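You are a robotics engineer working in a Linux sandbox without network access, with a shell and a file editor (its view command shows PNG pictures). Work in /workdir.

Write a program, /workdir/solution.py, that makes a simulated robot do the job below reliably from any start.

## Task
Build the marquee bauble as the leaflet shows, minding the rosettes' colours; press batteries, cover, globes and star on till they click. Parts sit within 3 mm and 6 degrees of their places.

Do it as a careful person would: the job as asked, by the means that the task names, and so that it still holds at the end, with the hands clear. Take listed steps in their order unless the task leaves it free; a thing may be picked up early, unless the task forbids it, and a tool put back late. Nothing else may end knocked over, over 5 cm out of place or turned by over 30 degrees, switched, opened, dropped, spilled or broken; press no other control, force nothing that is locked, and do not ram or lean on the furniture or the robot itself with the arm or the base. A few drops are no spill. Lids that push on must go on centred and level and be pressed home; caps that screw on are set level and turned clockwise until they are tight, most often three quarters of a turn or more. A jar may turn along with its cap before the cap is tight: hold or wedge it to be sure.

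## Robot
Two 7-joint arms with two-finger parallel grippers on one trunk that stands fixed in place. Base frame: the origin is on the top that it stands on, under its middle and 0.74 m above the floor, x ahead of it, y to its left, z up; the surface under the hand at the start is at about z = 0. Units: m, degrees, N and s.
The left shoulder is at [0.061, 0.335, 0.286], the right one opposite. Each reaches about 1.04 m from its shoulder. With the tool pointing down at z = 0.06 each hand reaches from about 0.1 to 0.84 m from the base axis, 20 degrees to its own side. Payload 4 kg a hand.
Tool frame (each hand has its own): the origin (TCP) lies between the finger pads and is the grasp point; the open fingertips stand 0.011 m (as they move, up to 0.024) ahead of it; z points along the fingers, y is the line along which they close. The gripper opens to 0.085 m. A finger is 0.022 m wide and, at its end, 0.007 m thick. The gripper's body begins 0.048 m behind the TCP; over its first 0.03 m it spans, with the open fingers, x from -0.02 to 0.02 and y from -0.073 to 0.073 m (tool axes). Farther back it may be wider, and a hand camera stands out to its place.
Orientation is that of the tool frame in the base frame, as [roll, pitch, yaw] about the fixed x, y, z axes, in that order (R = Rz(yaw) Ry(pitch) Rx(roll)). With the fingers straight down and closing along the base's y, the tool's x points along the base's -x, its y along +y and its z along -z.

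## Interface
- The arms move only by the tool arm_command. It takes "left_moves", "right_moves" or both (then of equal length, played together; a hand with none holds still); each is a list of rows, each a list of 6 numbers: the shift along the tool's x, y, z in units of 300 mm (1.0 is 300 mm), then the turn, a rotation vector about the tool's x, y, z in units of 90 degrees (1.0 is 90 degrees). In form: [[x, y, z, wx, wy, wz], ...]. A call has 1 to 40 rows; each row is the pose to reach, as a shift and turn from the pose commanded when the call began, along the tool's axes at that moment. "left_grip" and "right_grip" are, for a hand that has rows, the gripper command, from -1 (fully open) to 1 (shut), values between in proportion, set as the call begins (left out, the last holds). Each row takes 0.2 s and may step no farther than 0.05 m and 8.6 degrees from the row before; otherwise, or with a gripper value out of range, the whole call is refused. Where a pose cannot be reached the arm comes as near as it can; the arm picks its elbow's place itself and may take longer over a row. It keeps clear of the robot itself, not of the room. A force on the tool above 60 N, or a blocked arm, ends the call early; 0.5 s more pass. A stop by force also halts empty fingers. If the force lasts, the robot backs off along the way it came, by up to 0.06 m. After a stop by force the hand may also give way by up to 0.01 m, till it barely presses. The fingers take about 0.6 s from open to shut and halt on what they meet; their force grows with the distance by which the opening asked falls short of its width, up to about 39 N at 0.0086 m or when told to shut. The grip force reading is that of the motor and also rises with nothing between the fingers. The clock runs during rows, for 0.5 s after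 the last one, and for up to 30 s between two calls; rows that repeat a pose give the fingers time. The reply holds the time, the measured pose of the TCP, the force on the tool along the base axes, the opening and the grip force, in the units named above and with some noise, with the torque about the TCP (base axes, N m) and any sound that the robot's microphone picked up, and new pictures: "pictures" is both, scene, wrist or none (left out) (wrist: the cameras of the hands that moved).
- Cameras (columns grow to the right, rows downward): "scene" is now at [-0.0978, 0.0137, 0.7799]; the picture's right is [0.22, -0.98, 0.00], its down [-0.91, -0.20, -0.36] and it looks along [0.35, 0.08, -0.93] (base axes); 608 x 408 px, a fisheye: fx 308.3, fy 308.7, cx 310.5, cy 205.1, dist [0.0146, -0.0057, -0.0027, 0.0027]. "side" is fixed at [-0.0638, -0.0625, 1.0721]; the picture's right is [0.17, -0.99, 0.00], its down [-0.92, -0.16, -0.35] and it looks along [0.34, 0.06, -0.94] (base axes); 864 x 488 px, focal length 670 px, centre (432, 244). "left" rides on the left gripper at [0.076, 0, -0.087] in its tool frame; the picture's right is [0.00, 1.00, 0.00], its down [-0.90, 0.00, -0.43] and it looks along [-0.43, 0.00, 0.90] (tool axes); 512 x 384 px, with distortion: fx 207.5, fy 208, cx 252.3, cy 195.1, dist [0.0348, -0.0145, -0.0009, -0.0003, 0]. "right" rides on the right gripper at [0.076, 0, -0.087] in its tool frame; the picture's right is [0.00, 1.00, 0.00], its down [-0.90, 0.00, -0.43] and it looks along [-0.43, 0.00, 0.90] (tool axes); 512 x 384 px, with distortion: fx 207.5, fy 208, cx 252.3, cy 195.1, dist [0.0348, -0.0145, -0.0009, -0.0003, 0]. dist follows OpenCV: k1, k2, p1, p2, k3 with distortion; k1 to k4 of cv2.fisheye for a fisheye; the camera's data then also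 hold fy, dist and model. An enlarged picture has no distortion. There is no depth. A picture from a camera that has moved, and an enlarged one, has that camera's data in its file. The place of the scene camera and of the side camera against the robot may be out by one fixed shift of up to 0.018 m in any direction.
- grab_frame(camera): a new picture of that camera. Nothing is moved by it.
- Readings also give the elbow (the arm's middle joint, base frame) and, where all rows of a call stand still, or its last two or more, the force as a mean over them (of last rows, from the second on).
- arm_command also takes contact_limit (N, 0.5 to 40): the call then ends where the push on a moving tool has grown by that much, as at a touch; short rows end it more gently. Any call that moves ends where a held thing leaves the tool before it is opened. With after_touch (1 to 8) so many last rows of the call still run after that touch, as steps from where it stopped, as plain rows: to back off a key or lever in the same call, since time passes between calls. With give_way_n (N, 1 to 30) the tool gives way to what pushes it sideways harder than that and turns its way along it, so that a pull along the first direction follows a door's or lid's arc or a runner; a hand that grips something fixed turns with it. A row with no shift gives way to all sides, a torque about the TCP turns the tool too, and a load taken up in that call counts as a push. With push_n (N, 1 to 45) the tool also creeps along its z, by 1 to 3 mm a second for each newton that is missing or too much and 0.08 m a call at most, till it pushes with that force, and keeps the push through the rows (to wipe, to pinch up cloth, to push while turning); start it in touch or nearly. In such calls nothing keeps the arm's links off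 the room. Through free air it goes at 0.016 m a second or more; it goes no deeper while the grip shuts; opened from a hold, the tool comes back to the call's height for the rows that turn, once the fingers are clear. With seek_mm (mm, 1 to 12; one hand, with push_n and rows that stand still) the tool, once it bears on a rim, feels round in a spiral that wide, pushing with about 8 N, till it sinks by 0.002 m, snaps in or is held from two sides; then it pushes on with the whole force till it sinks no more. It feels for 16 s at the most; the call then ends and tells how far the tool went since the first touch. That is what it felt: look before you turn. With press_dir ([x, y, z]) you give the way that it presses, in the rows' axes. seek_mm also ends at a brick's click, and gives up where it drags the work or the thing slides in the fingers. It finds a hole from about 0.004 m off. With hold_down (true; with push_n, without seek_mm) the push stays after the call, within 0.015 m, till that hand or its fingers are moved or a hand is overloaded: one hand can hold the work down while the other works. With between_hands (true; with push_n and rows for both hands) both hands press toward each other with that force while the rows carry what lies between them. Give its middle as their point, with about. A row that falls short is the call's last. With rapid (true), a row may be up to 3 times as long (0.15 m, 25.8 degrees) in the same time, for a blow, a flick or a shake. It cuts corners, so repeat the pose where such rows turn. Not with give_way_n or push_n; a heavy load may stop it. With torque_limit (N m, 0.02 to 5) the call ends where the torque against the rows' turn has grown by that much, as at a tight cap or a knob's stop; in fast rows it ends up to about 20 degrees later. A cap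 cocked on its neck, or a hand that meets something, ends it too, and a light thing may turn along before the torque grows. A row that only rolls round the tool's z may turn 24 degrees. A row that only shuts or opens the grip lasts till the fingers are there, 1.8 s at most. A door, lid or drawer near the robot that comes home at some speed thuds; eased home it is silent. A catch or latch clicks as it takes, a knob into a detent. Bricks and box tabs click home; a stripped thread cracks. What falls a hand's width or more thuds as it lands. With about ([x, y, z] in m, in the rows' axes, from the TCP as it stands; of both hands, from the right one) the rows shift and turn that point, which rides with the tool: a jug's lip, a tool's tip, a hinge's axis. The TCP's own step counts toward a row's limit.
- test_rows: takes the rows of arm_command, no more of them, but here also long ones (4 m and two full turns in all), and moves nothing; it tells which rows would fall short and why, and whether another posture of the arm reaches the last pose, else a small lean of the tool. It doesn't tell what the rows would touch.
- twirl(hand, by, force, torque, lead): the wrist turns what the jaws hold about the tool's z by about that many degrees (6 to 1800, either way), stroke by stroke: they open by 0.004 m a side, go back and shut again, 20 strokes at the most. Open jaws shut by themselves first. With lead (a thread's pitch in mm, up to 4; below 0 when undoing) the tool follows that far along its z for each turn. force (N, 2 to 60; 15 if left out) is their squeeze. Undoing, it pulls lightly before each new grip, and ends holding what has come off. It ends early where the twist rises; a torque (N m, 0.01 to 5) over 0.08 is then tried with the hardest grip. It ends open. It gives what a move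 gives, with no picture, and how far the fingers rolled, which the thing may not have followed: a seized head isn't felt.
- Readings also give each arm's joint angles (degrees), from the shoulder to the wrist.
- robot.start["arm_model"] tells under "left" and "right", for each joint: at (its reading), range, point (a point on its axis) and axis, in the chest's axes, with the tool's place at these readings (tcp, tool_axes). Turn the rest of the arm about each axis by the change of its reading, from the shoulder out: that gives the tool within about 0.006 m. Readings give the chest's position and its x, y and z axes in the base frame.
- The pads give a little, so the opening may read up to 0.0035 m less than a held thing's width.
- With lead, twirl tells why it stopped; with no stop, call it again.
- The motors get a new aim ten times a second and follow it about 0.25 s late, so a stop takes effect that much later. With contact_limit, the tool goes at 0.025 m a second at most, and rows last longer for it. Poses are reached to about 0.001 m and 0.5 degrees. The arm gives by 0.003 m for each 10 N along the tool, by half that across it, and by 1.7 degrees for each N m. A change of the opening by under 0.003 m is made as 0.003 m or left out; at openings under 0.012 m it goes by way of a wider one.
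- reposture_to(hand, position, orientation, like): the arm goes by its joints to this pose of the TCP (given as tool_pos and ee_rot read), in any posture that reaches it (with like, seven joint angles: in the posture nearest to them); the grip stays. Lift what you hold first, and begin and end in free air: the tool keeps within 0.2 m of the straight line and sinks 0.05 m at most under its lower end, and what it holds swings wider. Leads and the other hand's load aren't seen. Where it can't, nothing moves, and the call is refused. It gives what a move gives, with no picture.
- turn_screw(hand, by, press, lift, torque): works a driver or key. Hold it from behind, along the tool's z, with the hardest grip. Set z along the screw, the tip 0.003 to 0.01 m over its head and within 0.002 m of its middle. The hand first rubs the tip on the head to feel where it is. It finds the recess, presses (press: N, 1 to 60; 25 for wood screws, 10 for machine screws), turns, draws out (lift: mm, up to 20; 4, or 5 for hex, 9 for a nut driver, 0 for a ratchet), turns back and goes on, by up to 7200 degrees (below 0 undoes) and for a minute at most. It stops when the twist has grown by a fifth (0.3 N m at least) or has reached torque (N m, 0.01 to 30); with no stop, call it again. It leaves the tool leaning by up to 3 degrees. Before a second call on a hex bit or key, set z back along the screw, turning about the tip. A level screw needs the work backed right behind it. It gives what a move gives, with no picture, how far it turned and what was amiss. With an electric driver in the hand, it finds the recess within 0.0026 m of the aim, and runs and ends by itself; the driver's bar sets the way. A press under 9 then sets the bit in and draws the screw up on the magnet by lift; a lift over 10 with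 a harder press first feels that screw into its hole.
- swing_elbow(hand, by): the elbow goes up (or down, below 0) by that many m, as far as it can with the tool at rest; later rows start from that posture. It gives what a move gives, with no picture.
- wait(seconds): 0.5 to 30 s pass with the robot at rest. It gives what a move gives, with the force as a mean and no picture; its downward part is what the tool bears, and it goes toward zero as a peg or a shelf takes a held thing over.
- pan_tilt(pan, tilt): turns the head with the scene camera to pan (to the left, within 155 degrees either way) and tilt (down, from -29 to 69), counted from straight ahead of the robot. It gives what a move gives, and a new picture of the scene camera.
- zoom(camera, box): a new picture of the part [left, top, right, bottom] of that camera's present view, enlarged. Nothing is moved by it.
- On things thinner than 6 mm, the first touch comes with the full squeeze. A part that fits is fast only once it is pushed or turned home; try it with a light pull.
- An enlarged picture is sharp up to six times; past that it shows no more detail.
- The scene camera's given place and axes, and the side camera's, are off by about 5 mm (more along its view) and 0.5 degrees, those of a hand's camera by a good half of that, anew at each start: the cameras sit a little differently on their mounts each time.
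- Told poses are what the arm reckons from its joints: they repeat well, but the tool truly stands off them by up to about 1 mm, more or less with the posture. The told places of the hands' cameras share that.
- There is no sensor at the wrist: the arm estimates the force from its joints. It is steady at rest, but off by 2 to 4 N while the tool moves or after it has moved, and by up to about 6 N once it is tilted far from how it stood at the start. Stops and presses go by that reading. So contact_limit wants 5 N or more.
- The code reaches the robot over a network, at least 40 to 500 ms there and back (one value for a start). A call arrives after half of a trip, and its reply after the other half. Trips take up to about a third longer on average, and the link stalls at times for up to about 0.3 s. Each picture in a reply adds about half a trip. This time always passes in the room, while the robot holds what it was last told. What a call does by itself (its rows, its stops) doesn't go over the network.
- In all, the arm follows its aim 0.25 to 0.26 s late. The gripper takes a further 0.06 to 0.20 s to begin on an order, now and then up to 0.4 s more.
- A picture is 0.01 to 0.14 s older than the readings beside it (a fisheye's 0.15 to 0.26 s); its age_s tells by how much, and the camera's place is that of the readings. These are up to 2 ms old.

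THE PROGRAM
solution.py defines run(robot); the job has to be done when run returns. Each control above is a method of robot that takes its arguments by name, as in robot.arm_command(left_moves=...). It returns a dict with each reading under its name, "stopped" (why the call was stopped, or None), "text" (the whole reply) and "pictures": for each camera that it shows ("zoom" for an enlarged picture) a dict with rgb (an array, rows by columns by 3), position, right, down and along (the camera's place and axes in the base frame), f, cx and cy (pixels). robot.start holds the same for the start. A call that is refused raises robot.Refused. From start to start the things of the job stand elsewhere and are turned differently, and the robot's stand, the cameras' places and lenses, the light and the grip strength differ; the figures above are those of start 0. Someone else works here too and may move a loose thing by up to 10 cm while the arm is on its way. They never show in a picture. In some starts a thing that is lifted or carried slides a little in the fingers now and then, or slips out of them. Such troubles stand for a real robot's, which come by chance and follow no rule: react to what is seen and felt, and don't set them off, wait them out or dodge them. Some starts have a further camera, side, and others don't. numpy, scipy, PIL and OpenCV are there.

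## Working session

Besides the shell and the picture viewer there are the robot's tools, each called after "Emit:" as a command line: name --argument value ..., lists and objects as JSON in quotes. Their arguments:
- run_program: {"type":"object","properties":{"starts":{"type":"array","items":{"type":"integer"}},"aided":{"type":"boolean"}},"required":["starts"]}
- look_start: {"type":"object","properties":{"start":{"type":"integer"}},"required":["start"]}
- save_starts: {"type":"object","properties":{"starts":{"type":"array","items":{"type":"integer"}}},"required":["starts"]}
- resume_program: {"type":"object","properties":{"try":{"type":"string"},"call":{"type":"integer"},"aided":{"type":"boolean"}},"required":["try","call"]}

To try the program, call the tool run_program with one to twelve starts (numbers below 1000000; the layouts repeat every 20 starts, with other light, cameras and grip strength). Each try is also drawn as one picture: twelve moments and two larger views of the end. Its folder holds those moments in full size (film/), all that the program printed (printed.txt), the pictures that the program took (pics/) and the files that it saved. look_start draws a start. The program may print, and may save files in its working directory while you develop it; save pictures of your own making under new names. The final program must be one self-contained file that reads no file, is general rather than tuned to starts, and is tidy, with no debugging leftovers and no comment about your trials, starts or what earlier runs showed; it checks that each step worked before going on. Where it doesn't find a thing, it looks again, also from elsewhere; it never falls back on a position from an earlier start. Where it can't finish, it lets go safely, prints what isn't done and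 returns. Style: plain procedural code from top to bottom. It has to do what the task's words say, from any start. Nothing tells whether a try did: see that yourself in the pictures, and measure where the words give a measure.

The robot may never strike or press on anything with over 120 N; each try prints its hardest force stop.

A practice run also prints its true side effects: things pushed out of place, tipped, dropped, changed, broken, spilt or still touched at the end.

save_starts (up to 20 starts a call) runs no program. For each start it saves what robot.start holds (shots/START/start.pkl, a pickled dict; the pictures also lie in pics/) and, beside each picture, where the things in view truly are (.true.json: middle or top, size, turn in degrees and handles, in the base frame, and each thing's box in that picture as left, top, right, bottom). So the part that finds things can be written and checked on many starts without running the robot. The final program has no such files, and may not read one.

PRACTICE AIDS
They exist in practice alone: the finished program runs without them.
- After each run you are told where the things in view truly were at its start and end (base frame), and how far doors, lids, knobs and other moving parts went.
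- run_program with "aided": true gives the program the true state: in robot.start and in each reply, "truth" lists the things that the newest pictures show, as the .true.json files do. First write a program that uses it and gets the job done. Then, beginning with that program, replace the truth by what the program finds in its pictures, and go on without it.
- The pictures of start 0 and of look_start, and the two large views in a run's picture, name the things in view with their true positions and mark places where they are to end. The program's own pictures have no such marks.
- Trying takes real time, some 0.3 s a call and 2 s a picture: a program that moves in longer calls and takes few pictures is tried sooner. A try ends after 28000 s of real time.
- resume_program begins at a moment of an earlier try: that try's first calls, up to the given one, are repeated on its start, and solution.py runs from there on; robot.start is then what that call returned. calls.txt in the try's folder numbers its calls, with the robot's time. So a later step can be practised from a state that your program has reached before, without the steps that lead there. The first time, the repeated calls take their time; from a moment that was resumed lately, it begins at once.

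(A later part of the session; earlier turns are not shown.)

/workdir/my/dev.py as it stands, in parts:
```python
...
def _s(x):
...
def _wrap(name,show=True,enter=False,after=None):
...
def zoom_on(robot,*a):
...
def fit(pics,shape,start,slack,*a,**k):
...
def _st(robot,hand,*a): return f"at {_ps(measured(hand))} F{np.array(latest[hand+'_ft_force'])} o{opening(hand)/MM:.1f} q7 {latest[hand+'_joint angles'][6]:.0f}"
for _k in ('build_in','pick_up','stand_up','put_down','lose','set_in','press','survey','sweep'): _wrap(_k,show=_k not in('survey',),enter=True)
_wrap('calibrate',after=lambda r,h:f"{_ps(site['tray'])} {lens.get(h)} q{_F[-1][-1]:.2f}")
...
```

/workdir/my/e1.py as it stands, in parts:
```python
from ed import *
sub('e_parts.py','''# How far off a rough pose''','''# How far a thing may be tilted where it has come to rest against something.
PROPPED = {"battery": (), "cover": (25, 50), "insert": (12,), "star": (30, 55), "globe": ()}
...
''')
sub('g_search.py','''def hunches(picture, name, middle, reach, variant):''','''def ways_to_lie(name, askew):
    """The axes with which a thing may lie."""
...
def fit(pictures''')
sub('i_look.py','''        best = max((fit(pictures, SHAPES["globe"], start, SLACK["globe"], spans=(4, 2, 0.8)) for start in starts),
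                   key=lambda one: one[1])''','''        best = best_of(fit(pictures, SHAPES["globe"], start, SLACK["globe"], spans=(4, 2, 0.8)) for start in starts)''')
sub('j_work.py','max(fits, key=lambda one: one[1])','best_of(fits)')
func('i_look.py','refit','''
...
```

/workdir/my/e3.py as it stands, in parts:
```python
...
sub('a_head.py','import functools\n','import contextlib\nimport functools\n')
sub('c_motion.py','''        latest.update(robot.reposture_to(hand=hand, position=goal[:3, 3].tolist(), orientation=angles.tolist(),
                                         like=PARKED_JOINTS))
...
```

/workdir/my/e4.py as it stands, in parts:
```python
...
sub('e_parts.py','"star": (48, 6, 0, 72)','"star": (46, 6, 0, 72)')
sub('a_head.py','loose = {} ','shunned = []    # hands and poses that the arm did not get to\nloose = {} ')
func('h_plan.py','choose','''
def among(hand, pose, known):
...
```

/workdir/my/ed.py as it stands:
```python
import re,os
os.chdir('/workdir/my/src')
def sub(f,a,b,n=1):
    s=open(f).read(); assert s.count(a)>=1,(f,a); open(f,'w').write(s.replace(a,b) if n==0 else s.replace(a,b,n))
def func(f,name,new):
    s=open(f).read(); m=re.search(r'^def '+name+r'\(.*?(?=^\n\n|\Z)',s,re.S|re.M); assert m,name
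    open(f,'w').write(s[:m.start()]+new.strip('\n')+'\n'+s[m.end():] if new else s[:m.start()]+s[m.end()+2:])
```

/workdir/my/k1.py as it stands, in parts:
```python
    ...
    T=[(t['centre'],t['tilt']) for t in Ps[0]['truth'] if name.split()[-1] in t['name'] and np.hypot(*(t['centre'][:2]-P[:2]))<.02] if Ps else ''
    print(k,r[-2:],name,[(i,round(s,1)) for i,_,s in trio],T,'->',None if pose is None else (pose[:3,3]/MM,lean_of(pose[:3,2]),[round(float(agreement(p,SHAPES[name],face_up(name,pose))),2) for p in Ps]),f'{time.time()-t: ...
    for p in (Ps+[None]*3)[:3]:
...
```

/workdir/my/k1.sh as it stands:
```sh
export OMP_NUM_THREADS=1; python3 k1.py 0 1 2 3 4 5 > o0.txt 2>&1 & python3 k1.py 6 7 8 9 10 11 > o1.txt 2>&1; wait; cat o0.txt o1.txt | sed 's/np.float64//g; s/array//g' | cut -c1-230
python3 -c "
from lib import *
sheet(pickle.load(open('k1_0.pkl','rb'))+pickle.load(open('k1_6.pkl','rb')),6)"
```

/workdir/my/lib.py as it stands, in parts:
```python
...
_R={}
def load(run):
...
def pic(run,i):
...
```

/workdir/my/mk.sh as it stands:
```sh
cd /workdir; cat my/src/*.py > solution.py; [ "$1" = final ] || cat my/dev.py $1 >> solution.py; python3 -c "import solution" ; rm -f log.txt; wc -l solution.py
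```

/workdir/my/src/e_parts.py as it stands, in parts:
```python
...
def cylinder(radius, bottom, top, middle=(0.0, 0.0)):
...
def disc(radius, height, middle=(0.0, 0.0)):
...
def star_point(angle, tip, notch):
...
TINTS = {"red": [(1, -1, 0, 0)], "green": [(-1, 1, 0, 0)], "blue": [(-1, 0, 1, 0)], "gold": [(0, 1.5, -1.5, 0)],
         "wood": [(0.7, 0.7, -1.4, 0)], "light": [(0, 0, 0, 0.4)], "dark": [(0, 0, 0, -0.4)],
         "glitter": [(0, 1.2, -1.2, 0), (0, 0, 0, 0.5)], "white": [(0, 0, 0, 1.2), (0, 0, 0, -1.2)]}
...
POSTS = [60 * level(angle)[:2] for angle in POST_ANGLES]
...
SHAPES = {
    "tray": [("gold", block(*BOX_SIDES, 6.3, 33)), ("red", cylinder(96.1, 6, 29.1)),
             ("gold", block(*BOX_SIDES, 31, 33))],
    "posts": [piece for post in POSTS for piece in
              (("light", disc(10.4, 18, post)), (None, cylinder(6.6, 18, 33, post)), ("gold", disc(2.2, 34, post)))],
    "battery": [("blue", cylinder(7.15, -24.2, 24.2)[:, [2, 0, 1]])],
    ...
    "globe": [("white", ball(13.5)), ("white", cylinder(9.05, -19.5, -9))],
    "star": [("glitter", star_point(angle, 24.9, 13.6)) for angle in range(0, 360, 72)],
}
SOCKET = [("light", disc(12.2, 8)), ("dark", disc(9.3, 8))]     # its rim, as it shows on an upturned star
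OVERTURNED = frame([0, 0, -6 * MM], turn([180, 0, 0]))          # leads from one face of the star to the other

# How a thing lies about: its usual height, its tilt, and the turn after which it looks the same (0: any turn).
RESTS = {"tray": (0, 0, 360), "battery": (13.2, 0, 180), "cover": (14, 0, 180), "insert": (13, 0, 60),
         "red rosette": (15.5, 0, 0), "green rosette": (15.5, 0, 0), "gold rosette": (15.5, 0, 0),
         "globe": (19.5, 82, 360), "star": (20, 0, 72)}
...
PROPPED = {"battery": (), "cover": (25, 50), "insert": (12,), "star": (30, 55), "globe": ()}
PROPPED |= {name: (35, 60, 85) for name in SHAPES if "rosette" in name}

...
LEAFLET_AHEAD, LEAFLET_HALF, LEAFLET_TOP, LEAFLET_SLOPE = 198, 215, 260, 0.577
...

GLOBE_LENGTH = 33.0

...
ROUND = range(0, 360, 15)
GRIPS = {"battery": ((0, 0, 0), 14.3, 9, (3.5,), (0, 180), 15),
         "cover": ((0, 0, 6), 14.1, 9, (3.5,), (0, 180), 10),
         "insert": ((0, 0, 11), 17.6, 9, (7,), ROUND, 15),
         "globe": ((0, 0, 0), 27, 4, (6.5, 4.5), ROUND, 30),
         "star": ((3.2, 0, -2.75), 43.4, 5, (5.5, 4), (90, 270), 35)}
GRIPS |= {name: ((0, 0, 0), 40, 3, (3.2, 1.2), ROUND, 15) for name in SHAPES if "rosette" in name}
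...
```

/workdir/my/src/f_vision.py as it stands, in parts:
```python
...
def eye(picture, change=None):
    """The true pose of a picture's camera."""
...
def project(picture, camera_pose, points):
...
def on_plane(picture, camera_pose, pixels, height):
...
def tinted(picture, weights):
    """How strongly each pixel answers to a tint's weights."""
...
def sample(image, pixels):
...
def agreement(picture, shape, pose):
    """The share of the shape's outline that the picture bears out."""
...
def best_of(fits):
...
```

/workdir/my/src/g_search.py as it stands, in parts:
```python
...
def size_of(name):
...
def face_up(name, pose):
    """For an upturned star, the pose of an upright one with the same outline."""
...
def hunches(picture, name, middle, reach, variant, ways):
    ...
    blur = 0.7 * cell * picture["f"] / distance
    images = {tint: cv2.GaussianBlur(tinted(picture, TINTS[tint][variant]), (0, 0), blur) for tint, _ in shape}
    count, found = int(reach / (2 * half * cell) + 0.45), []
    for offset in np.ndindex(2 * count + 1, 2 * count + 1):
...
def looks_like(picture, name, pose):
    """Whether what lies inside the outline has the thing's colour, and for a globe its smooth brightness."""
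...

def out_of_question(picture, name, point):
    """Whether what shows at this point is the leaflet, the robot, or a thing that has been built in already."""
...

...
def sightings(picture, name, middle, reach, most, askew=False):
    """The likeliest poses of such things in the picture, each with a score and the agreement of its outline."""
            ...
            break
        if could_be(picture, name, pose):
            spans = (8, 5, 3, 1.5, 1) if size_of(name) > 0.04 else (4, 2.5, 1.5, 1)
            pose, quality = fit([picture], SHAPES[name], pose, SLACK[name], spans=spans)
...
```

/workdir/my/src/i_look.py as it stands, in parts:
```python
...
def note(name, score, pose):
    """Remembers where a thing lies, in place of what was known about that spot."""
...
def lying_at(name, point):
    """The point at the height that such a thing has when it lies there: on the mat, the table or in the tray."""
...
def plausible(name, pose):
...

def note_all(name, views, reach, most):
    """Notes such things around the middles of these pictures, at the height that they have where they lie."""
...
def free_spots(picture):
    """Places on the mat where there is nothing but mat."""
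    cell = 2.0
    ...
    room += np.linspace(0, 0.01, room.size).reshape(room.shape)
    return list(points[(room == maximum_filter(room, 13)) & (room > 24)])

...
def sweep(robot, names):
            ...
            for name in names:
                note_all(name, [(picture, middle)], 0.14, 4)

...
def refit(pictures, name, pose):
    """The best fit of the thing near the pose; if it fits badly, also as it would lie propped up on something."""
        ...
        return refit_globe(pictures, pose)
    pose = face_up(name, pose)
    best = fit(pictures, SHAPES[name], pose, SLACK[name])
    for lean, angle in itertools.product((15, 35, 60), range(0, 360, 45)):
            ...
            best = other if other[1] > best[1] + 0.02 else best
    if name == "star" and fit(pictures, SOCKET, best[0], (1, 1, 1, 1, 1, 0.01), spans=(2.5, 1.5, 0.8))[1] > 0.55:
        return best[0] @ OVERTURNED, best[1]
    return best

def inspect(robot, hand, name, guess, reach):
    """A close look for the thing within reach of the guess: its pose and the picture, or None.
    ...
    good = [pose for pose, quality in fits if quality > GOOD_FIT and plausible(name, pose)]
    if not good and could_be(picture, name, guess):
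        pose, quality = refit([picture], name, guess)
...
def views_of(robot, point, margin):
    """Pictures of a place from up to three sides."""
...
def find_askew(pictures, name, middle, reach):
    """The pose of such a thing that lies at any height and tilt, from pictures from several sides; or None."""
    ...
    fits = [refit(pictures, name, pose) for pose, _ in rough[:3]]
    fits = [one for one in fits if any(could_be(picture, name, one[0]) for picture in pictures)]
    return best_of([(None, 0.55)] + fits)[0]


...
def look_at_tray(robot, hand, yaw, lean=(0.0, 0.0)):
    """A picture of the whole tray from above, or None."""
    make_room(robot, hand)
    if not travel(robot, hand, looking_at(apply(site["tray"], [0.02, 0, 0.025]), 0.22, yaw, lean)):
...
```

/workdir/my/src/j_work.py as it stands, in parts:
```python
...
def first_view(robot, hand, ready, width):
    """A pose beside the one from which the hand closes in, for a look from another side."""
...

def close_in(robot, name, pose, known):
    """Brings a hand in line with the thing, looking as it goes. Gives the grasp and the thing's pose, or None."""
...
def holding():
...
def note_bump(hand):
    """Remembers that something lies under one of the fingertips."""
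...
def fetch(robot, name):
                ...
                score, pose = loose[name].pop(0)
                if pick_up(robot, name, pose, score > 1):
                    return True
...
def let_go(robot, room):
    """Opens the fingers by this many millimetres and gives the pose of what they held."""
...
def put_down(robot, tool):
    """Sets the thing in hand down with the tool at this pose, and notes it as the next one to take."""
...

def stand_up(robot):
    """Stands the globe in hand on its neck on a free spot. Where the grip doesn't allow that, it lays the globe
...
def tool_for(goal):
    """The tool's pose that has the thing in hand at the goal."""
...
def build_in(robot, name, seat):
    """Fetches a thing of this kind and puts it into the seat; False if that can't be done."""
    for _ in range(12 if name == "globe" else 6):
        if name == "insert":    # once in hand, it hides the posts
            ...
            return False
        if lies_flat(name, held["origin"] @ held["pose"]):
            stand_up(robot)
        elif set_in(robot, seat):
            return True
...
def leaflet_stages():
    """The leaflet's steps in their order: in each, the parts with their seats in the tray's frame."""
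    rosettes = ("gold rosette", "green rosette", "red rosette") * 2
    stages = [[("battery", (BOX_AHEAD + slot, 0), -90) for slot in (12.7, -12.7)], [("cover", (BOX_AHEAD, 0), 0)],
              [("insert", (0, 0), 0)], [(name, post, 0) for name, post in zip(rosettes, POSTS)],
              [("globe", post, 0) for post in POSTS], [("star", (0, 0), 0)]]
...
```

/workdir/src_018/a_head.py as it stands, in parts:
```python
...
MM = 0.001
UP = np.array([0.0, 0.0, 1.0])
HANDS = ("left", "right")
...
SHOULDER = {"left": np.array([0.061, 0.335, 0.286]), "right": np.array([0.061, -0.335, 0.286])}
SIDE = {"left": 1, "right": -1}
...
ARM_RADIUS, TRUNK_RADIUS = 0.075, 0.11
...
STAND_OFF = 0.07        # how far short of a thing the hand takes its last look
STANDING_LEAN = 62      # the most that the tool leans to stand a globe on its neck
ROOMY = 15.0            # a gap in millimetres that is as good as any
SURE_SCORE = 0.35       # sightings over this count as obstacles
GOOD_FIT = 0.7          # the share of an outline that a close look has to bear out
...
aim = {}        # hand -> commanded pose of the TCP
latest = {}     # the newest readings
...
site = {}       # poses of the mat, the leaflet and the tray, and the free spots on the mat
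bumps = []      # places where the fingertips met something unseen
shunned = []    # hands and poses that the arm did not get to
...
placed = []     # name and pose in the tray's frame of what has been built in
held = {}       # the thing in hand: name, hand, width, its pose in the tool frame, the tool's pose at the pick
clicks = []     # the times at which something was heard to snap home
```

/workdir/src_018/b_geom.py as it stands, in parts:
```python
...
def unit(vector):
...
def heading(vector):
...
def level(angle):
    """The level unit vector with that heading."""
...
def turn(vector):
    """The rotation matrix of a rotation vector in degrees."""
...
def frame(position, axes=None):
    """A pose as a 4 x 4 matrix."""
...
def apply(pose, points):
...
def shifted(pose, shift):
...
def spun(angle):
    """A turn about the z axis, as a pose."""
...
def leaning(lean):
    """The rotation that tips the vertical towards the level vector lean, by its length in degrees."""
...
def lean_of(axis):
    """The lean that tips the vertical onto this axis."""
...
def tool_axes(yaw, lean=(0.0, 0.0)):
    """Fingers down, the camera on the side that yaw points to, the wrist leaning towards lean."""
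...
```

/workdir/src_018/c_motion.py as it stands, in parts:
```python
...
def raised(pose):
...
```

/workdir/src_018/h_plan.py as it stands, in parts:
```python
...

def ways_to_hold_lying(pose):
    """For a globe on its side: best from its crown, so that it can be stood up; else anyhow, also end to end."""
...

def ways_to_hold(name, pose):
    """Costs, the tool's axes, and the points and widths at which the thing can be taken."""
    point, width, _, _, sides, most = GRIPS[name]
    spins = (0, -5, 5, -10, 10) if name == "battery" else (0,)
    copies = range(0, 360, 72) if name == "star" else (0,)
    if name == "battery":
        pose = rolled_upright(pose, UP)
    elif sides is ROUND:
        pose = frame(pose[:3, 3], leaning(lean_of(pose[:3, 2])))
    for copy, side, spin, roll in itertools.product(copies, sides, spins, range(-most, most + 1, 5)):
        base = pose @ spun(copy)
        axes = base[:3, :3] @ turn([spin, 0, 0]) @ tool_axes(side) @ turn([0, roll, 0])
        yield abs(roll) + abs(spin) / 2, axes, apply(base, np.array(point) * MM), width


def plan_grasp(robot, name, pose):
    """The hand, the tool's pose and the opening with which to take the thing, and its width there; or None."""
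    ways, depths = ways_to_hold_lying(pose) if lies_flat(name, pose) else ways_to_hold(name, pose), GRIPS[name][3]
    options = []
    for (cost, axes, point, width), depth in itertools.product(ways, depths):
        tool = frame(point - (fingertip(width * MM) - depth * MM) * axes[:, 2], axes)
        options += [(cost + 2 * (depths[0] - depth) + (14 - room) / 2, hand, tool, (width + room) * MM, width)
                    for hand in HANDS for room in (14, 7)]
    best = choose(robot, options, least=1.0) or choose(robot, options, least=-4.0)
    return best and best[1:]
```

View /workdir/my/t1.png

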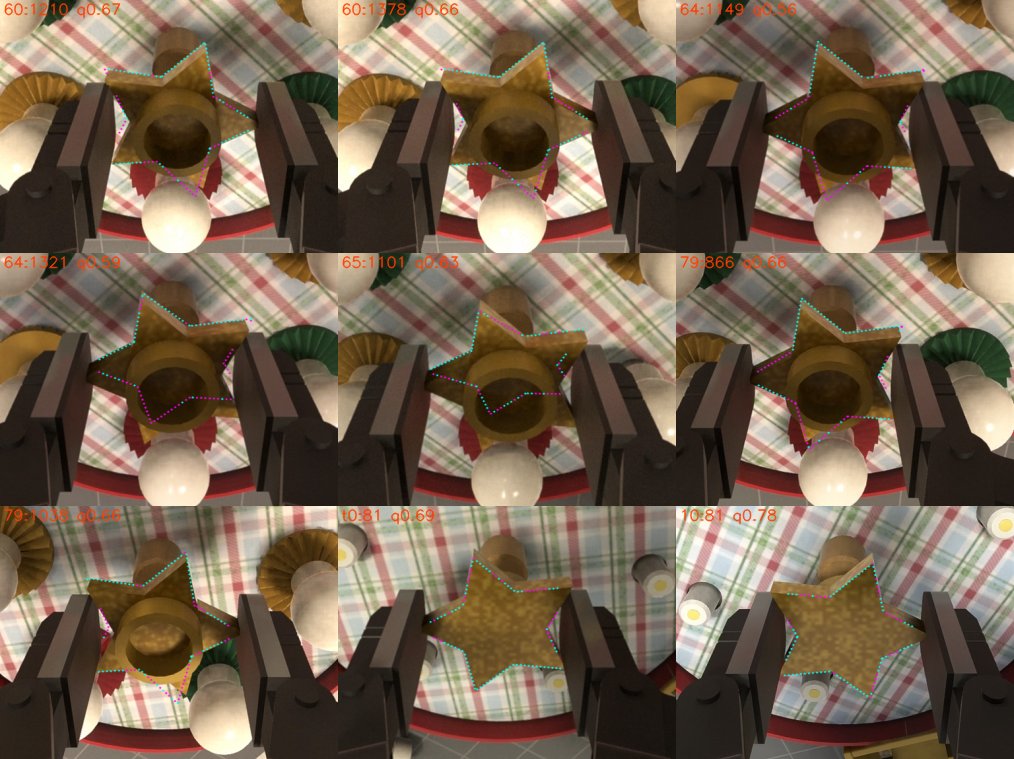

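```bash
cd /workdir/my; python3 - <<'E'
from ed import *
# ---- head
sub('a_head.py','''STANDING_LEAN = 62      # the most that the tool leans to stand a globe on its neck
''','''STANDING_LEAN = 62      # the most that the tool leans to set a thing down upright
MEETING_POINT = (0.40, 0.0, 0.27)   # where one hand passes a thing to the other
''')
sub('a_head.py','''held = {}       # the thing in hand: name, hand, width, its pose in the tool frame, the tool's pose at the pick''',
 '''held = {}       # the thing in hand: name, hand, width, its pose in the tool frame, the tool's at the pick, and more''')
# ---- motion
func('c_motion.py','make_room','''
def other_hand(hand):
    return HANDS[1 - HANDS.index(hand)]


def make_room(robot, hand):
    park(robot, other_hand(hand))
''')
# ---- parts
sub('e_parts.py','''    "star": [("glitter", star_point(angle, 24.9, 13.6)) for angle in range(0, 360, 72)],
}
SOCKET = [("light", disc(12.2, 8)), ("dark", disc(9.3, 8))]     # its rim, as it shows on an upturned star
OVERTURNED = frame([0, 0, -6 * MM], turn([180, 0, 0]))          # leads from one face of the star to the other
''','''    "star": [(None, cylinder(12.2, -14, -6))]
            + [("glitter", star_point(angle, 24.9, 13.6)) for angle in range(0, 360, 72)],
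}
SOCKET = [("light", disc(12.2, 8)), ("dark", disc(9.3, 8))]     # its rim, as it shows on an upturned star
ROSETTES = ("gold rosette", "green rosette", "red rosette")
''')
sub('e_parts.py','for name in SHAPES if "rosette" in name}','for name in ROSETTES}',0)
sub('e_parts.py','GLOBE_LENGTH = 33.0','GLOBE_LENGTH, BATTERY_LENGTH = 33.0, 49.5')
sub('e_parts.py','(5.5, 4), (90, 270), 35)','(5.5, 4, 2.5), (90, 270), 35)')
# ---- search
func('g_search.py','face_up','')
sub('g_search.py','''    images = {tint: cv2.GaussianBlur(tinted(picture, TINTS[tint][variant]), (0, 0), blur) for tint, _ in shape}
''','''    images = {tint: cv2.GaussianBlur(tinted(picture, TINTS[tint][variant]), (0, 0), blur) for tint, _ in shape if tint}
''')
func('g_search.py','out_of_question','''
def shows_back(picture, name, pose):
    """Whether the thing is seen from behind: a rosette's back has no pleats, and the star's bears its socket."""
    if name not in ROSETTES:
        return name == "star" and fit([picture], SOCKET, pose, (1, 1, 1, 1, 1, 0.01), spans=(2.5, 1.5, 0.8))[1] > 0.52
    rings = np.array([[radius * level(angle) for angle in np.arange(0, 360, 1.5)] for radius in (12, 14, 16)])
    light = sample(tinted(picture, TINTS["light"][0]), project(picture, eye(picture), apply(pose, rings * MM)))
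    return np.median(np.abs(light - (np.roll(light, 5, axis=1) + np.roll(light, -5, axis=1)) / 2)) < 0.016


def before_leaflet(picture, point):
    """Whether the line of sight through this point ends on the leaflet."""
    near, far = apply(np.linalg.inv(site["leaflet"]), [eye(picture)[:3, 3], point]) / MM
    before, behind = (x - LEAFLET_AHEAD - LEAFLET_SLOPE * z for x, _, z in (near, far))
    _, y, z = near + (far - near) * before / (before - behind)
    return behind > before and z > 0 and abs(y) < LEAFLET_HALF + 10


def accounted_for(picture, name, point):
    """Whether what shows at this point is the robot, or such a thing that has been built in already."""
    camera = eye(picture)[:3, 3]
    others = [((site["tray"] @ seat)[:3, 3], 0.012) for other, seat in placed if other == name]
    if name == "globe" and picture["camera"] == "scene":
        limbs = [(SHOULDER[hand], end) for hand in HANDS for end in (SHOULDER[hand] * [1, 1, 0], latest[hand + "_elbow"])]
        others += [(place, ARM_RADIUS) for limb in limbs for place in np.linspace(*limb, 12)]
    in_line = any(np.linalg.norm(np.cross(place - camera, unit(point - camera))) < radius for place, radius in others)
    return in_line or np.linalg.norm(point[:2]) < TRUNK_RADIUS
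''')
func('g_search.py','could_be','''
def could_be(picture, name, pose, askew=False):
    """Whether such a thing may lie at this pose; only one that lies askew is sought against the leaflet."""
    return name == "tray" or (looks_like(picture, name, pose) and not accounted_for(picture, name, pose[:3, 3])
                              and (askew or not before_leaflet(picture, pose[:3, 3])))
''')
sub('g_search.py','        if could_be(picture, name, pose):\n            spans','        if could_be(picture, name, pose, askew):\n            spans')
# ---- plan
func('h_plan.py','ways_to_hold','''
def ways_to_hold(name, pose):
    """Costs, the tool's axes, and the points and widths at which the thing can be taken."""
    point, width, _, _, sides, most = GRIPS[name]
    spins = (0, -5, 5, -10, 10) if name == "battery" else (0,)
    copies = range(0, 360, 72) if name == "star" else (0,)
    rolls = list(range(-most, most + 1, 5))
    if name in ROSETTES + ("star",) and tilt_of(pose) > 12:
        rolls += range(most + 10, 101, 10)
    if name == "battery":
        pose = rolled_upright(pose, UP)
        for side, aside, roll in itertools.product((90, 270), (0, -4, 4), (0, -15, 15)):     # end to end
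            axes = pose[:3, :3] @ tool_axes(side) @ turn([0, roll, 0])
            yield 60 + abs(aside) + abs(roll) / 3, axes, apply(pose, [0, aside * MM, 3 * MM]), BATTERY_LENGTH
    elif sides is ROUND:
        pose = frame(pose[:3, 3], leaning(lean_of(pose[:3, 2])))
    for copy, side, spin, roll in itertools.product(copies, sides, spins, rolls):
        base = pose @ spun(copy)
        axes = base[:3, :3] @ turn([spin, 0, 0]) @ tool_axes(side) @ turn([0, roll, 0])
        awkward = 15 * (roll > most) + 2 * max(0.0, np.linalg.norm(lean_of(-axes[:, 2])) - 38)
        yield abs(roll) + abs(spin) / 2 + awkward, axes, apply(base, np.array(point) * MM), width


def gripping(axes, point, width, depth):
    """The tool's pose at which the fingertips, shut to this width, reach so many millimetres past the point."""
    return frame(point - (fingertip(width * MM) - depth * MM) * axes[:, 2], axes)
''')
sub('h_plan.py','''        tool = frame(point - (fingertip(width * MM) - depth * MM) * axes[:, 2], axes)
''','''        tool = gripping(axes, point, width, depth)
''')
# ---- look
func('i_look.py','note_all','''
def note_all(name, views, reach, most, askew=False):
    """Notes such things around the middles of these pictures, at the height that they have where they lie."""
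    found = [(score, picture, pose) for picture, middle in views for score, quality, pose
             in sightings(picture, name, middle + UP * (RESTS[name][0] - 3) * MM, reach, most, askew) if quality > 0.35]
    for score, picture, pose in sorted(found, key=lambda entry: entry[0]):
        pixel, height = project(picture, eye(picture), pose[:3, 3]), lying_at(name, pose[:3, 3])[2]
        note(name, score, frame(on_plane(picture, eye(picture), pixel, height), pose[:3, :3]))
''')
sub('i_look.py','''    """Places on the mat where there is nothing but mat."""''','''    """Places on the mat where there is nothing but mat, each with how many millimetres that holds all round."""''')
sub('i_look.py','''    return list(points[(room == maximum_filter(room, 13)) & (room > 24)])''','''    best = (room == maximum_filter(room, 13)) & (room > 24)
    return list(zip(points[best], room[best]))''')
sub('i_look.py','note_all(name, [(picture, middle)], 0.14, 4)','note_all(name, [(picture, middle)], 0.14, 4, askew=name != "globe")')
sub('i_look.py','''    pose = face_up(name, pose)
''','')
sub('i_look.py','''    if name == "star" and fit(pictures, SOCKET, best[0], (1, 1, 1, 1, 1, 0.01), spans=(2.5, 1.5, 0.8))[1] > 0.55:
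        return best[0] @ OVERTURNED, best[1]
''','')
sub('i_look.py','''    fits = [one for one in fits if any(could_be(picture, name, one[0]) for picture in pictures)]
    return best_of([(None, 0.55)] + fits)[0]
''','''    fits = [one for one in fits if any(could_be(picture, name, one[0], askew=True) for picture in pictures)]
    return best_of([(None, 0.6)] + fits)[0]


def study(robot, name, guess):
    """Looks from several sides for a thing near the guess that lies askew or half hidden; gives its pose, or None."""
    pictures = views_of(robot, guess[:3, 3], size_of(name) + 0.11)
    for picture in pictures if name == "cover" else []:     # its edge doesn't show against the box
        picture["blinds"].append(apply(site["tray"], SHAPES["tray"][0][1]))
    return find_askew(pictures, name, guess[:3, 3], 0.11)
''')
# ---- work
func('j_work.py','close_in','''
def close_in(robot, name, pose, known, sure=False):
    """Brings a hand in line with the thing, looking as it goes unless the pose is sure.
    Gives the grasp, the thing's pose and the last picture, or None."""
    earlier, checked = [], False
    for _ in range(9):
        plan = plan_grasp(robot, name, pose) or plan_grasp(robot, name, shifted(pose, UP * 2 * MM))
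        if plan is None:
            return None
        hand, grasp, spread, _ = plan
        ready = grasp @ frame([0, 0, -STAND_OFF])
        distance, angle = off_by(hand, ready)
        if checked and distance < 0.02 and angle < 17:
            return plan, pose, earlier[0]
        there = distance < 0.09 and angle < 30
        there = there or travel(robot, hand, raised(ready) if known else first_view(robot, hand, ready, spread), spread)
        if not there or (known and not move(robot, hand, ready, spread)):
            shunned.append((hand, grasp))
            continue
        if known:
            picture = zoom_on(robot, hand, pose[:3, 3], size_of(name) + 0.012)
            if sure or (name == "cover" and pose[2, 3] > 0.03):     # it doesn't show against its box
                return plan, pose, picture
            seen, _ = refit(earlier + [picture], name, pose)
            if agreement(picture, SHAPES[name], seen) > GOOD_FIT and plausible(name, seen):
                earlier, pose, checked = [picture], seen, True
                continue
        found = inspect(robot, hand, name, pose, 0.04) or inspect(robot, hand, name, pose, 0.13)
        if found is None:
            return None
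        pose, earlier, known, checked = found[0], [found[1]], True, False
    return None
''')
func('j_work.py','pick_up','''
def pick_up(robot, name, pose, known, thorough):
    """Takes the thing that lies at or near this pose and lifts it; False if that did not work."""
    bumps.clear()
    shunned.clear()
    for _ in range(3):
        found = close_in(robot, name, pose, known)
        if found is None and thorough and (pose := study(robot, name, pose)) is not None:
            found = close_in(robot, name, pose, known=True, sure=True)
        if found is None:
            return False
        (hand, grasp, spread, width), pose, picture = found
        along, known = grasp[:3, 2], True
        move(robot, hand, shifted(grasp, -0.032 * along), spread)
        home_in(robot, hand, shifted(grasp, -0.02 * along), along)
        if feel(robot, hand, grasp) > 2.5:
            note_bump(hand)
        else:
            tool = measured(hand)
            set_grip(robot, hand, (width - GRIPS[name][2]) * MM)
            centred = shifted(np.linalg.inv(tool) @ pose, [0, -(np.linalg.inv(tool) @ grasp)[1, 3], 0])
            held.update(name=name, hand=hand, width=width, pose=centred, origin=tool,
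                        upturned=shows_back(picture, name, pose))
            if holding():
                move(robot, hand, shifted(aim[hand], UP * 0.02), step=0.01)
                rise(robot, hand)
            if holding():
                bumps.clear()
                return True
            held.clear()
            set_grip(robot, hand, spread)
        back_off(robot, hand, (grasp - measured(hand))[:3, 3] - STAND_OFF * along)
    return False
''')
sub('j_work.py','''                if pick_up(robot, name, pose, score > 1):''','''                if pick_up(robot, name, pose, score > 1, name != "globe" and (score > 0.98 or search is sweep)):''')
func('j_work.py','stand_up','''
def touching_down(axes):
    """The tool's pose with these axes that has the thing in hand on the ground at the origin, or else the fingers."""
    thing = np.concatenate([apply(held["pose"], corners) for _, corners in SHAPES[held["name"]]])
    lowest = min((thing @ axes[2]).min(), (hand_points((held["width"] + 16) * MM) @ axes[2]).min() - 2.5 * MM)
    return frame(np.append(-(axes @ held["pose"][:3, 3])[:2], -lowest), axes)


def set_aside(robot):
    """Sets the thing in hand on a free spot, as upright as the hand can have it, to be taken anew from above.
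    A globe that can't be stood up with this grip is laid so that the hand can come at its crown."""
    hand, inside, options = held["hand"], held["pose"], []
    yaw, lean = yaw_and_lean(tool_for(np.eye(4)))
    share = min(1.0, (STANDING_LEAN + 3) / max(np.linalg.norm(lean), 1.0))
    laid = held["name"] == "globe" and (share < 1 or inside[0, 2] <= 0)
    down = touching_down(tool_axes(yaw, lean * (0 if laid else share)))
    for (spot, room), yaw in itertools.product(site["spots"], range(0, 360, 15)):
        cost = 30 * np.linalg.norm(spot - site["tray"][:3, 3]) + max(0.0, held["width"] / 2 + 10.5 - room)
        tool = hardest = frame(spot) @ spun(yaw) @ down
        if laid:
            crown = heading((tool @ inside)[:3, 2])
            hardest = frame(spot + UP * 0.0135, tool_axes(crown, 26 * level(crown)[:2])) @ frame([0, 0, -0.017])
            cost += effort(hand, tool)
        if within_reach(hand, tool):
            options.append((cost, hand, hardest, (held["width"] + 16) * MM, tool))
    best = choose(robot, options, least=8.0) or choose(robot, options)
    put_down(robot, best[4] if best else held["origin"])


def turn_over(robot):
    """Passes an upturned thing to the other hand, which so has it from its front and sets it down that way."""
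    name, giver, width, origin = held["name"], held["hand"], held["width"], held["origin"]
    taker, side = other_hand(giver), SIDE[giver]
    park(robot, taker)
    offer = frame(MEETING_POINT, tool_axes(-side * 90, (0, side * 90))) @ spun(side * 45)
    if travel(robot, giver, offer) and holding():
        pose = measured(giver) @ held["pose"] @ frame([0, 0, 2 * GRIPS[name][0][2] * MM], turn([180, 0, 0]))
        crosswise = [way for way in ways_to_hold(name, pose)
                     if way[1][:, 2] @ pose[:3, 2] < -0.999 and abs(way[1][:, 1] @ offer[:3, 1]) < 0.4]
        _, axes, point, _ = max(crosswise, key=lambda way: way[1][:, 0] @ (offer @ spun(-side * 90))[:3, 0])
        grasp = gripping(axes, point, width, 7)
        if (travel(robot, taker, grasp @ frame([0, 0, -STAND_OFF]), (width + 16) * MM)
                and home_in(robot, taker, grasp @ frame([0, 0, -0.02]), axes[:, 2]) and feel(robot, taker, grasp) < 4):
            set_grip(robot, taker, (width - GRIPS[name][2]) * MM)
            let_go(robot, 12.0)
            held.update(name=name, hand=taker, width=width, pose=np.linalg.inv(measured(taker)) @ pose, origin=origin)
        idle = other_hand(held["hand"])
        back_off(robot, idle, -STAND_OFF * aim[idle][:3, 2])
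    set_aside(robot)


def held_awkwardly():
    """Whether the grip is no good for building the thing in."""
    name, inside = held["name"], held["pose"]
    if name == "battery":
        return held["width"] == BATTERY_LENGTH
    return lies_flat(name, held["origin"] @ inside) or 180 - tilt_of(inside) > GRIPS[name][5] + 6
''')
sub('j_work.py','''        if lies_flat(name, held["origin"] @ held["pose"]):
            stand_up(robot)
''','''        if held_awkwardly():
            set_aside(robot)
        elif held["upturned"]:
            turn_over(robot)
''')
sub('j_work.py','''    for _ in range(12 if name == "globe" else 6):''','''    for _ in range(12 if name == "globe" else 8):''')
sub('j_work.py','''    rosettes = ("gold rosette", "green rosette", "red rosette") * 2
''','')
sub('j_work.py','zip(rosettes, POSTS)','zip(ROSETTES * 2, POSTS)')
E
sed -i "s/'pick_up','stand_up',/'pick_up','set_aside','turn_over','study',/" dev.py
cat >> dev.py <<'E'
_wrap('shows_back',show=False,after=lambda p,*a:_s(p)); _wrap('find_askew',show=False,after=lambda p,*a:_s(p))
E
sed -i 's/face_up(name,pose)/pose/g' k1.py
cat > pl2.py <<'E'
from lib import *
from lib import _R
import re
out=[]
for run in sorted(glob.glob('/workdir/runs/01[4-9]_start*')):
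    r=run.split('/')[-1]
    try: Ls=open(run+'/log.txt').read(); D=load(r)
    except Exception: continue
    hid=set(map(int,re.findall(r'refit +-> .*,pic(\d+)\)',Ls))); best={}
    for f in D['fits']:
        if isinstance(f[1],str) and ('rosette' in f[1] or f[1]=='star') and f[0][-1] in hid and len(f[0])==2 and f[5]>best.get(f[0][-1],[.65]*6)[5]: best[f[0][-1]]=f
    for i,f in best.items():
        p=pic(r,i); T=[t for t in p.get('truth') or [] if f[1].split()[-1] in t['name']]; pose=f[4]
        t=min(T,key=lambda t:np.linalg.norm(t['centre']-f[4][:3,3]))['tilt'] if T else -1
        if f[1]=='star': v=fit([p],SOCKET,f[4],(1,1,1,1,1,.01),spans=(2.5,1.5,.8))[1]
        else:
            rings = np.array([[radius * level(angle) for angle in np.arange(0, 360, 1.5)] for radius in (12, 14, 16)])
            light = sample(tinted(p, TINTS["light"][0]), project(p, eye(p), apply(pose, rings * MM)))
            v=np.median(np.abs(light - (np.roll(light, 5, axis=1) + np.roll(light, -5, axis=1)) / 2))
        out.append((r,i,f[1],t,f[5],v))
    _R.clear()
for n in ('red rosette','green rosette','gold rosette','star'):
    for up in (0,1):
        A=[o for o in out if o[2]==n and (o[3]>90)==up]
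        if A: print(n,up,len(A),np.percentile([o[5] for o in A],[0,2,10,50,90,100]).round(3).tolist())
E
python3 pl2.py; python3 -c "
import pickle; m=pickle.load(open('/workdir/shots/0/start.pkl','rb'))['arm_model']['left']; print([j['range'] for j in m['joints']] if 'joints' in m else m)"
```

```text
red rosette 0 99 [0.028, 0.03, 0.043, 0.049, 0.052, 0.06]
green rosette 0 89 [0.038, 0.044, 0.047, 0.054, 0.057, 0.06]
gold rosette 0 93 [0.044, 0.046, 0.051, 0.056, 0.062, 0.072]
gold rosette 1 7 [0.002, 0.002, 0.002, 0.002, 0.003, 0.003]
star 0 65 [0.111, 0.13, 0.144, 0.214, 0.263, 0.4]
star 1 24 [0.221, 0.466, 0.756, 0.785, 0.96, 0.991]
{'at': [6.73, 24.17, -32.06, 90.94, 13.45, 68.79, 138.61], 'range': [[-175.0, 175.0], [-126.0, 126.0], [-175.0, 175.0], [2.0, 145.0], [-175.0, 175.0], [-117.0, 117.0], [-175.0, 175.0]], 'point': [[0.06, 0.33, -0.1283], [0.0606, 0.3353, 0.0], [0.1469, 0.3316, 0.192], [0.2287, 0.3165, 0.3853], [0.3707, 0.1829, 0.3113], [0.4446, 0.1174, 0.273], [0.4445, 0.1172, 0.1055]], 'axis': [[0.0, 0.0, -1.0], [0.1172, 0.9931, 0.0], [0.4065, -0.048, 0.9124], [0.5803, 0.7848, -0.2173], [0.6989, -0.617, -0.3618], [0.6617, 0.7498, -0.0005], [-0.0003, -0.0004, -1.0]], 'slides': [False, False, False, False, False, False, False], 'tcp': [0.4444, 0.1171, -0.0365], 'tool_axes': [[-1.0, 0.0006, 0.0003], [0.0006, 1.0, -0.0004], [-0.0003, -0.0004, -1.0]]}
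```

```bash
cd /workdir/my; time sh k1.sh
```

```text
0 60 red rosette [(607, (1.3)), (620, (1.2)), (624, (1.3))] [] -> (([ 439.46, -139.77,   25.31]), ([-87.78,  -2.63]), [0.94, 1.0, 0.85]) 9s
1 65 green rosette [(397, (3.4)), (427, (1.3)), (430, (1.4))] [([0.445, -0.167, 0.023], 51)] -> (([ 444.08, -166.11,   21.4 ]), ([ 44.18, -23.53]), [0.83, 0.93, 0.81]) 8s
2 75 green rosette [(343, (1.1)), (360, (1.1)), (396, (0.9))] [([0.543, -0.067, 0.017], 126)] -> (([545.97, -66.34,  14.27]), ([-35.13,  -1.93]), [0.6, 0.87, 0.82]) 19s
3 60 cover [(278, (1.2))] [] -> None 8s
4 70 cover [(181, (1.3))] [] -> (([502.82,  33.66,  26.68]), ([ 0.04, 30.67]), [0.93]) 7s
5 78 cover [(270, (1.0)), (287, (1.2)), (333, (1.2))] [] -> (([509.19, -26.22,  35.23]), ([ 0.37, -5.  ]), [0.95, 0.47, 0.8]) 43s
6 79 cover [(161, (1.0)), (179, (1.2))] [] -> (([535.89,  -2.57,  34.43]), ([-25.31,   1.25]), [0.53, 0.68]) 21s
7 62 insert [(183, (1.6)), (232, (1.6)), (233, (1.0))] [([0.346, -0.128, 0.044], 0)] -> (([ 345.34, -127.8 ,   36.97]), ([-0.01,  0.03]), [0.96, 0.96, 0.93]) 28s
8 72 insert [(248, (1.6)), (267, (1.4)), (306, (1.0))] [] -> (([384.57,  79.68,  32.78]), ([ 2.53, 15.1 ]), [0.99, 1.0, 0.98]) 29s
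9 60 star [(1186, (3.2))] [([0.32, 0.095, 0.023], 137)] -> (([319.76,  95.51,  27.18]), ([-3.73, 30.69]), [0.86]) 12s
10 78 star [(1086, (1.2)), (1097, (1.1)), (1143, (1.2))] [([0.54, 0.063, 0.019], 124)] -> (([540.22,  61.45,  20.57]), ([-55.35,   0.47]), [0.56, 0.91, 0.65]) 49s
11 72 cover []  -> None 0s
real	2m20.778s
user	3m52.263s
sys	0m0.393s
```

```bash
cd /workdir/my; python3 - <<'E'
from ed import *
sub('g_search.py','/ 2)) < 0.016','/ 2)) < 0.011')
sub('g_search.py','[1] > 0.52','[1] > 0.57')
E
cat > x_flip.py <<'E'

# ======== development only: turns things over on purpose
_ls=leaflet_stages; _sb=shows_back; _flipped=set()
def leaflet_stages():
    s=_ls(); return [s[2],s[3][:2],s[5]]
def shows_back(picture,name,pose):
    r=_sb(picture,name,pose)
    if name!='insert' and name not in _flipped: _flipped.add(name); return True
    return r
E
sh mk.sh my/x_flip.py
```

```text
1676 solution.py
```

Emit:
run_program --starts '[60,61,62,63]' --aided true

```text
start 60: the program ran to its end; ended at 514 s after 321 calls; force stops 0; side effects: none; picture: runs/020_start60/film.png
truly, at the start (base frame, m): plaid insert middle [0.44, 0.363, 0.019], turned -140.0 degrees; paper rosette middle [0.477, -0.19, 0.016], turned -90.0 degrees; paper rosette middle [0.402, -0.265, 0.016], turned -90.0 degrees; paper rosette middle [0.477, -0.34, 0.016], turned -90.0 degrees; paper rosette middle [0.402, -0.34, 0.016], turned -90.0 degrees; paper rosette middle [0.477, -0.265, 0.016], turned -90.0 degrees; paper rosette middle [0.402, -0.19, 0.016], turned -90.0 degrees; light globe middle [0.368, -0.142, 0.019], turned 1.0 degrees; light globe middle [0.435, -0.438, 0.013], turned -112.0 degrees; light globe middle [0.252, -0.144, 0.019], turned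 -176.0 degrees; light globe middle [0.311, -0.408, 0.019], turned 171.0 degrees; light globe middle [0.302, -0.343, 0.019], turned -144.0 degrees; light globe middle [0.316, -0.195, 0.019], turned -78.0 degrees; glitter star middle [0.136, 0.206, 0.007], turned -148.0 degrees; battery middle [0.273, 0.32, 0.013], turned -90.0 degrees; battery middle [0.273, 0.23, 0.013], turned -90.0 degrees
truly, at the end (base frame, m): plaid insert middle [0.355, -0.014, 0.029], turned 89.0 degrees; paper rosette middle [0.477, -0.19, 0.016], turned -90.0 degrees; paper rosette middle [0.402, -0.265, 0.016], turned -90.0 degrees; paper rosette middle [0.477, -0.34, 0.016], turned -90.0 degrees; paper rosette middle [0.402, -0.34, 0.016], turned -90.0 degrees; paper rosette middle [0.408, -0.044, 0.024], turned 95.0 degrees; paper rosette middle [0.407, 0.016, 0.024], turned -69.0 degrees; light globe middle [0.371, -0.147, 0.018], turned -60.0 degrees; light globe middle [0.435, -0.438, 0.013], turned -112.0 degrees; light globe middle [0.252, -0.139, 0.018], turned 123.0 degrees; light globe middle [0.308, -0.424, 0.013], turned -111.0 degrees; light globe middle [0.305, -0.347, 0.018], turned -82.0 degrees; light globe middle [0.312, -0.199, 0.018], turned -134.0 degrees; glitter star middle [0.356, -0.016, 0.038], turned -163.0 degrees; battery middle [0.273, 0.32, 0.013], turned -90.0 degrees; battery middle [0.273, 0.23, 0.013], turned -90.0 degrees
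The bauble is built.
t=514 calls=321 pics=50 cpu=32

start 61: the program ran to its end; ended at 342 s after 280 calls; force stops 0; side effects: none; picture: runs/020_start61/film.png
truly, at the start (base frame, m): plaid insert middle [0.473, 0.342, 0.021], turned 92.0 degrees; paper rosette middle [0.477, -0.19, 0.016], turned -90.0 degrees; paper rosette middle [0.402, -0.265, 0.016], turned -90.0 degrees; paper rosette middle [0.477, -0.34, 0.016], turned -90.0 degrees; paper rosette middle [0.402, -0.34, 0.016], turned -90.0 degrees; paper rosette middle [0.477, -0.265, 0.016], turned -90.0 degrees; paper rosette middle [0.402, -0.19, 0.016], turned -90.0 degrees; light globe middle [0.347, -0.279, 0.018], turned -65.0 degrees; light globe middle [0.447, -0.448, 0.013], turned -94.0 degrees; light globe middle [0.31, -0.408, 0.018], turned -166.0 degrees; light globe middle [0.282, -0.187, 0.018], turned -10.0 degrees; light globe middle [0.344, -0.355, 0.018], turned -39.0 degrees; light globe middle [0.25, -0.228, 0.018], turned 99.0 degrees; glitter star middle [0.125, 0.093, 0.007], turned -122.0 degrees; battery middle [0.273, 0.32, 0.013], turned -90.0 degrees; battery middle [0.273, 0.23, 0.013], turned -90.0 degrees
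truly, at the end (base frame, m): plaid insert middle [0.353, -0.014, 0.029], turned 90.0 degrees; paper rosette middle [0.477, -0.19, 0.016], turned -90.0 degrees; paper rosette middle [0.405, -0.044, 0.024], turned -173.0 degrees; paper rosette middle [0.477, -0.34, 0.016], turned -90.0 degrees; paper rosette middle [0.402, -0.34, 0.016], turned -90.0 degrees; paper rosette middle [0.477, -0.265, 0.016], turned -90.0 degrees; paper rosette middle [0.404, 0.014, 0.024], turned -14.0 degrees; light globe middle [0.347, -0.279, 0.018], turned -65.0 degrees; light globe middle [0.447, -0.448, 0.013], turned -94.0 degrees; light globe middle [0.31, -0.408, 0.018], turned -166.0 degrees; light globe middle [0.282, -0.187, 0.018], turned -10.0 degrees; light globe middle [0.344, -0.355, 0.018], turned -39.0 degrees; light globe middle [0.25, -0.228, 0.018], turned 99.0 degrees; glitter star middle [0.355, -0.014, 0.038], turned -90.0 degrees; battery middle [0.273, 0.32, 0.013], turned -90.0 degrees; battery middle [0.273, 0.23, 0.013], turned -90.0 degrees
The bauble is built.
t=342 calls=280 pics=46 cpu=29

start 62: the program ran to its end; ended at 461 s after 341 calls; force stops 0; side effects: none; picture: runs/020_start62/film.png
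truly, at the start (base frame, m): plaid insert middle [0.407, 0.211, 0.023], turned -90.0 degrees; paper rosette middle [0.477, -0.29, 0.016], turned -90.0 degrees; paper rosette middle [0.402, -0.365, 0.016], turned -90.0 degrees; paper rosette middle [0.477, -0.44, 0.016], turned -90.0 degrees; paper rosette middle [0.402, -0.44, 0.016], turned -90.0 degrees; paper rosette middle [0.477, -0.365, 0.016], turned -90.0 degrees; paper rosette middle [0.402, -0.29, 0.016], turned -90.0 degrees; light globe middle [0.252, -0.275, 0.019], turned -174.0 degrees; light globe middle [0.275, -0.399, 0.019], turned 3.0 degrees; light globe middle [0.415, -0.509, 0.019], turned 22.0 degrees; light globe middle [0.24, -0.327, 0.019], turned 68.0 degrees; light globe middle [0.31, -0.532, 0.012], turned -97.0 degrees; light globe middle [0.249, -0.471, 0.019], turned 142.0 degrees; glitter star middle [0.147, 0.132, 0.007], turned 96.0 degrees; battery middle [0.273, 0.22, 0.013], turned -90.0 degrees; battery middle [0.273, 0.13, 0.013], turned -90.0 degrees
truly, at the end (base frame, m): plaid insert middle [0.353, -0.117, 0.029], turned -90.0 degrees; paper rosette middle [0.477, -0.29, 0.016], turned -90.0 degrees; paper rosette middle [0.405, -0.146, 0.024], turned -164.0 degrees; paper rosette middle [0.477, -0.44, 0.016], turned -90.0 degrees; paper rosette middle [0.402, -0.44, 0.016], turned -90.0 degrees; paper rosette middle [0.477, -0.365, 0.016], turned -90.0 degrees; paper rosette middle [0.405, -0.087, 0.024], turned 31.0 degrees; light globe middle [0.252, -0.27, 0.018], turned 124.0 degrees; light globe middle [0.275, -0.404, 0.018], turned -59.0 degrees; light globe middle [0.435, -0.537, 0.012], turned -77.0 degrees; light globe middle [0.22, -0.312, 0.012],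 turned 159.0 degrees; light globe middle [0.31, -0.532, 0.012], turned -97.0 degrees; light globe middle [0.252, -0.467, 0.018], turned 80.0 degrees; glitter star middle [0.354, -0.119, 0.038], turned -161.0 degrees; battery middle [0.273, 0.22, 0.013], turned -90.0 degrees; battery middle [0.273, 0.13, 0.013], turned -90.0 degrees
The bauble is built.
t=461 calls=341 pics=48 cpu=29

start 63: the program ran to its end; ended at 492 s after 312 calls; force stops 0; side effects: none; picture: runs/020_start63/film.png
truly, at the start (base frame, m): plaid insert middle [0.417, 0.275, 0.024], turned -90.0 degrees; paper rosette middle [0.477, -0.19, 0.016], turned -90.0 degrees; paper rosette middle [0.402, -0.265, 0.016], turned -90.0 degrees; paper rosette middle [0.477, -0.34, 0.016], turned -90.0 degrees; paper rosette middle [0.402, -0.34, 0.016], turned -90.0 degrees; paper rosette middle [0.477, -0.265, 0.016], turned -90.0 degrees; paper rosette middle [0.402, -0.19, 0.016], turned -90.0 degrees; light globe middle [0.29, -0.365, 0.018], turned 161.0 degrees; light globe middle [0.479, -0.439, 0.012], turned -102.0 degrees; light globe middle [0.293, -0.274, 0.018], turned -57.0 degrees; light globe middle [0.345, -0.143, 0.018], turned -169.0 degrees; light globe middle [0.395, -0.405, 0.018], turned -151.0 degrees; light globe middle [0.292, -0.434, 0.012], turned -84.0 degrees; glitter star middle [0.143, 0.017, 0.007], turned 158.0 degrees; battery middle [0.273, 0.32, 0.013], turned -90.0 degrees; battery middle [0.273, 0.23, 0.013], turned -90.0 degrees
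truly, at the end (base frame, m): plaid insert middle [0.352, -0.015, 0.029], turned -90.0 degrees; paper rosette middle [0.477, -0.19, 0.016], turned -90.0 degrees; paper rosette middle [0.402, -0.265, 0.016], turned -90.0 degrees; paper rosette middle [0.477, -0.34, 0.016], turned -90.0 degrees; paper rosette middle [0.402, -0.34, 0.016], turned -90.0 degrees; paper rosette middle [0.404, -0.046, 0.024], turned 177.0 degrees; paper rosette middle [0.404, 0.014, 0.024], turned -12.0 degrees; light globe middle [0.29, -0.365, 0.018], turned 161.0 degrees; light globe middle [0.479, -0.439, 0.012], turned -102.0 degrees; light globe middle [0.293, -0.274, 0.018], turned -57.0 degrees; light globe middle [0.345, -0.143, 0.018], turned -169.0 degrees; light globe middle [0.395, -0.405, 0.018], turned -151.0 degrees; light globe middle [0.292, -0.434, 0.012], turned -84.0 degrees; glitter star middle [0.351, -0.017, 0.038], turned 125.0 degrees; battery middle [0.273, 0.32, 0.013], turned -90.0 degrees; battery middle [0.273, 0.23, 0.013], turned -90.0 degrees
The bauble is built.
t=492 calls=312 pics=47 cpu=34
```

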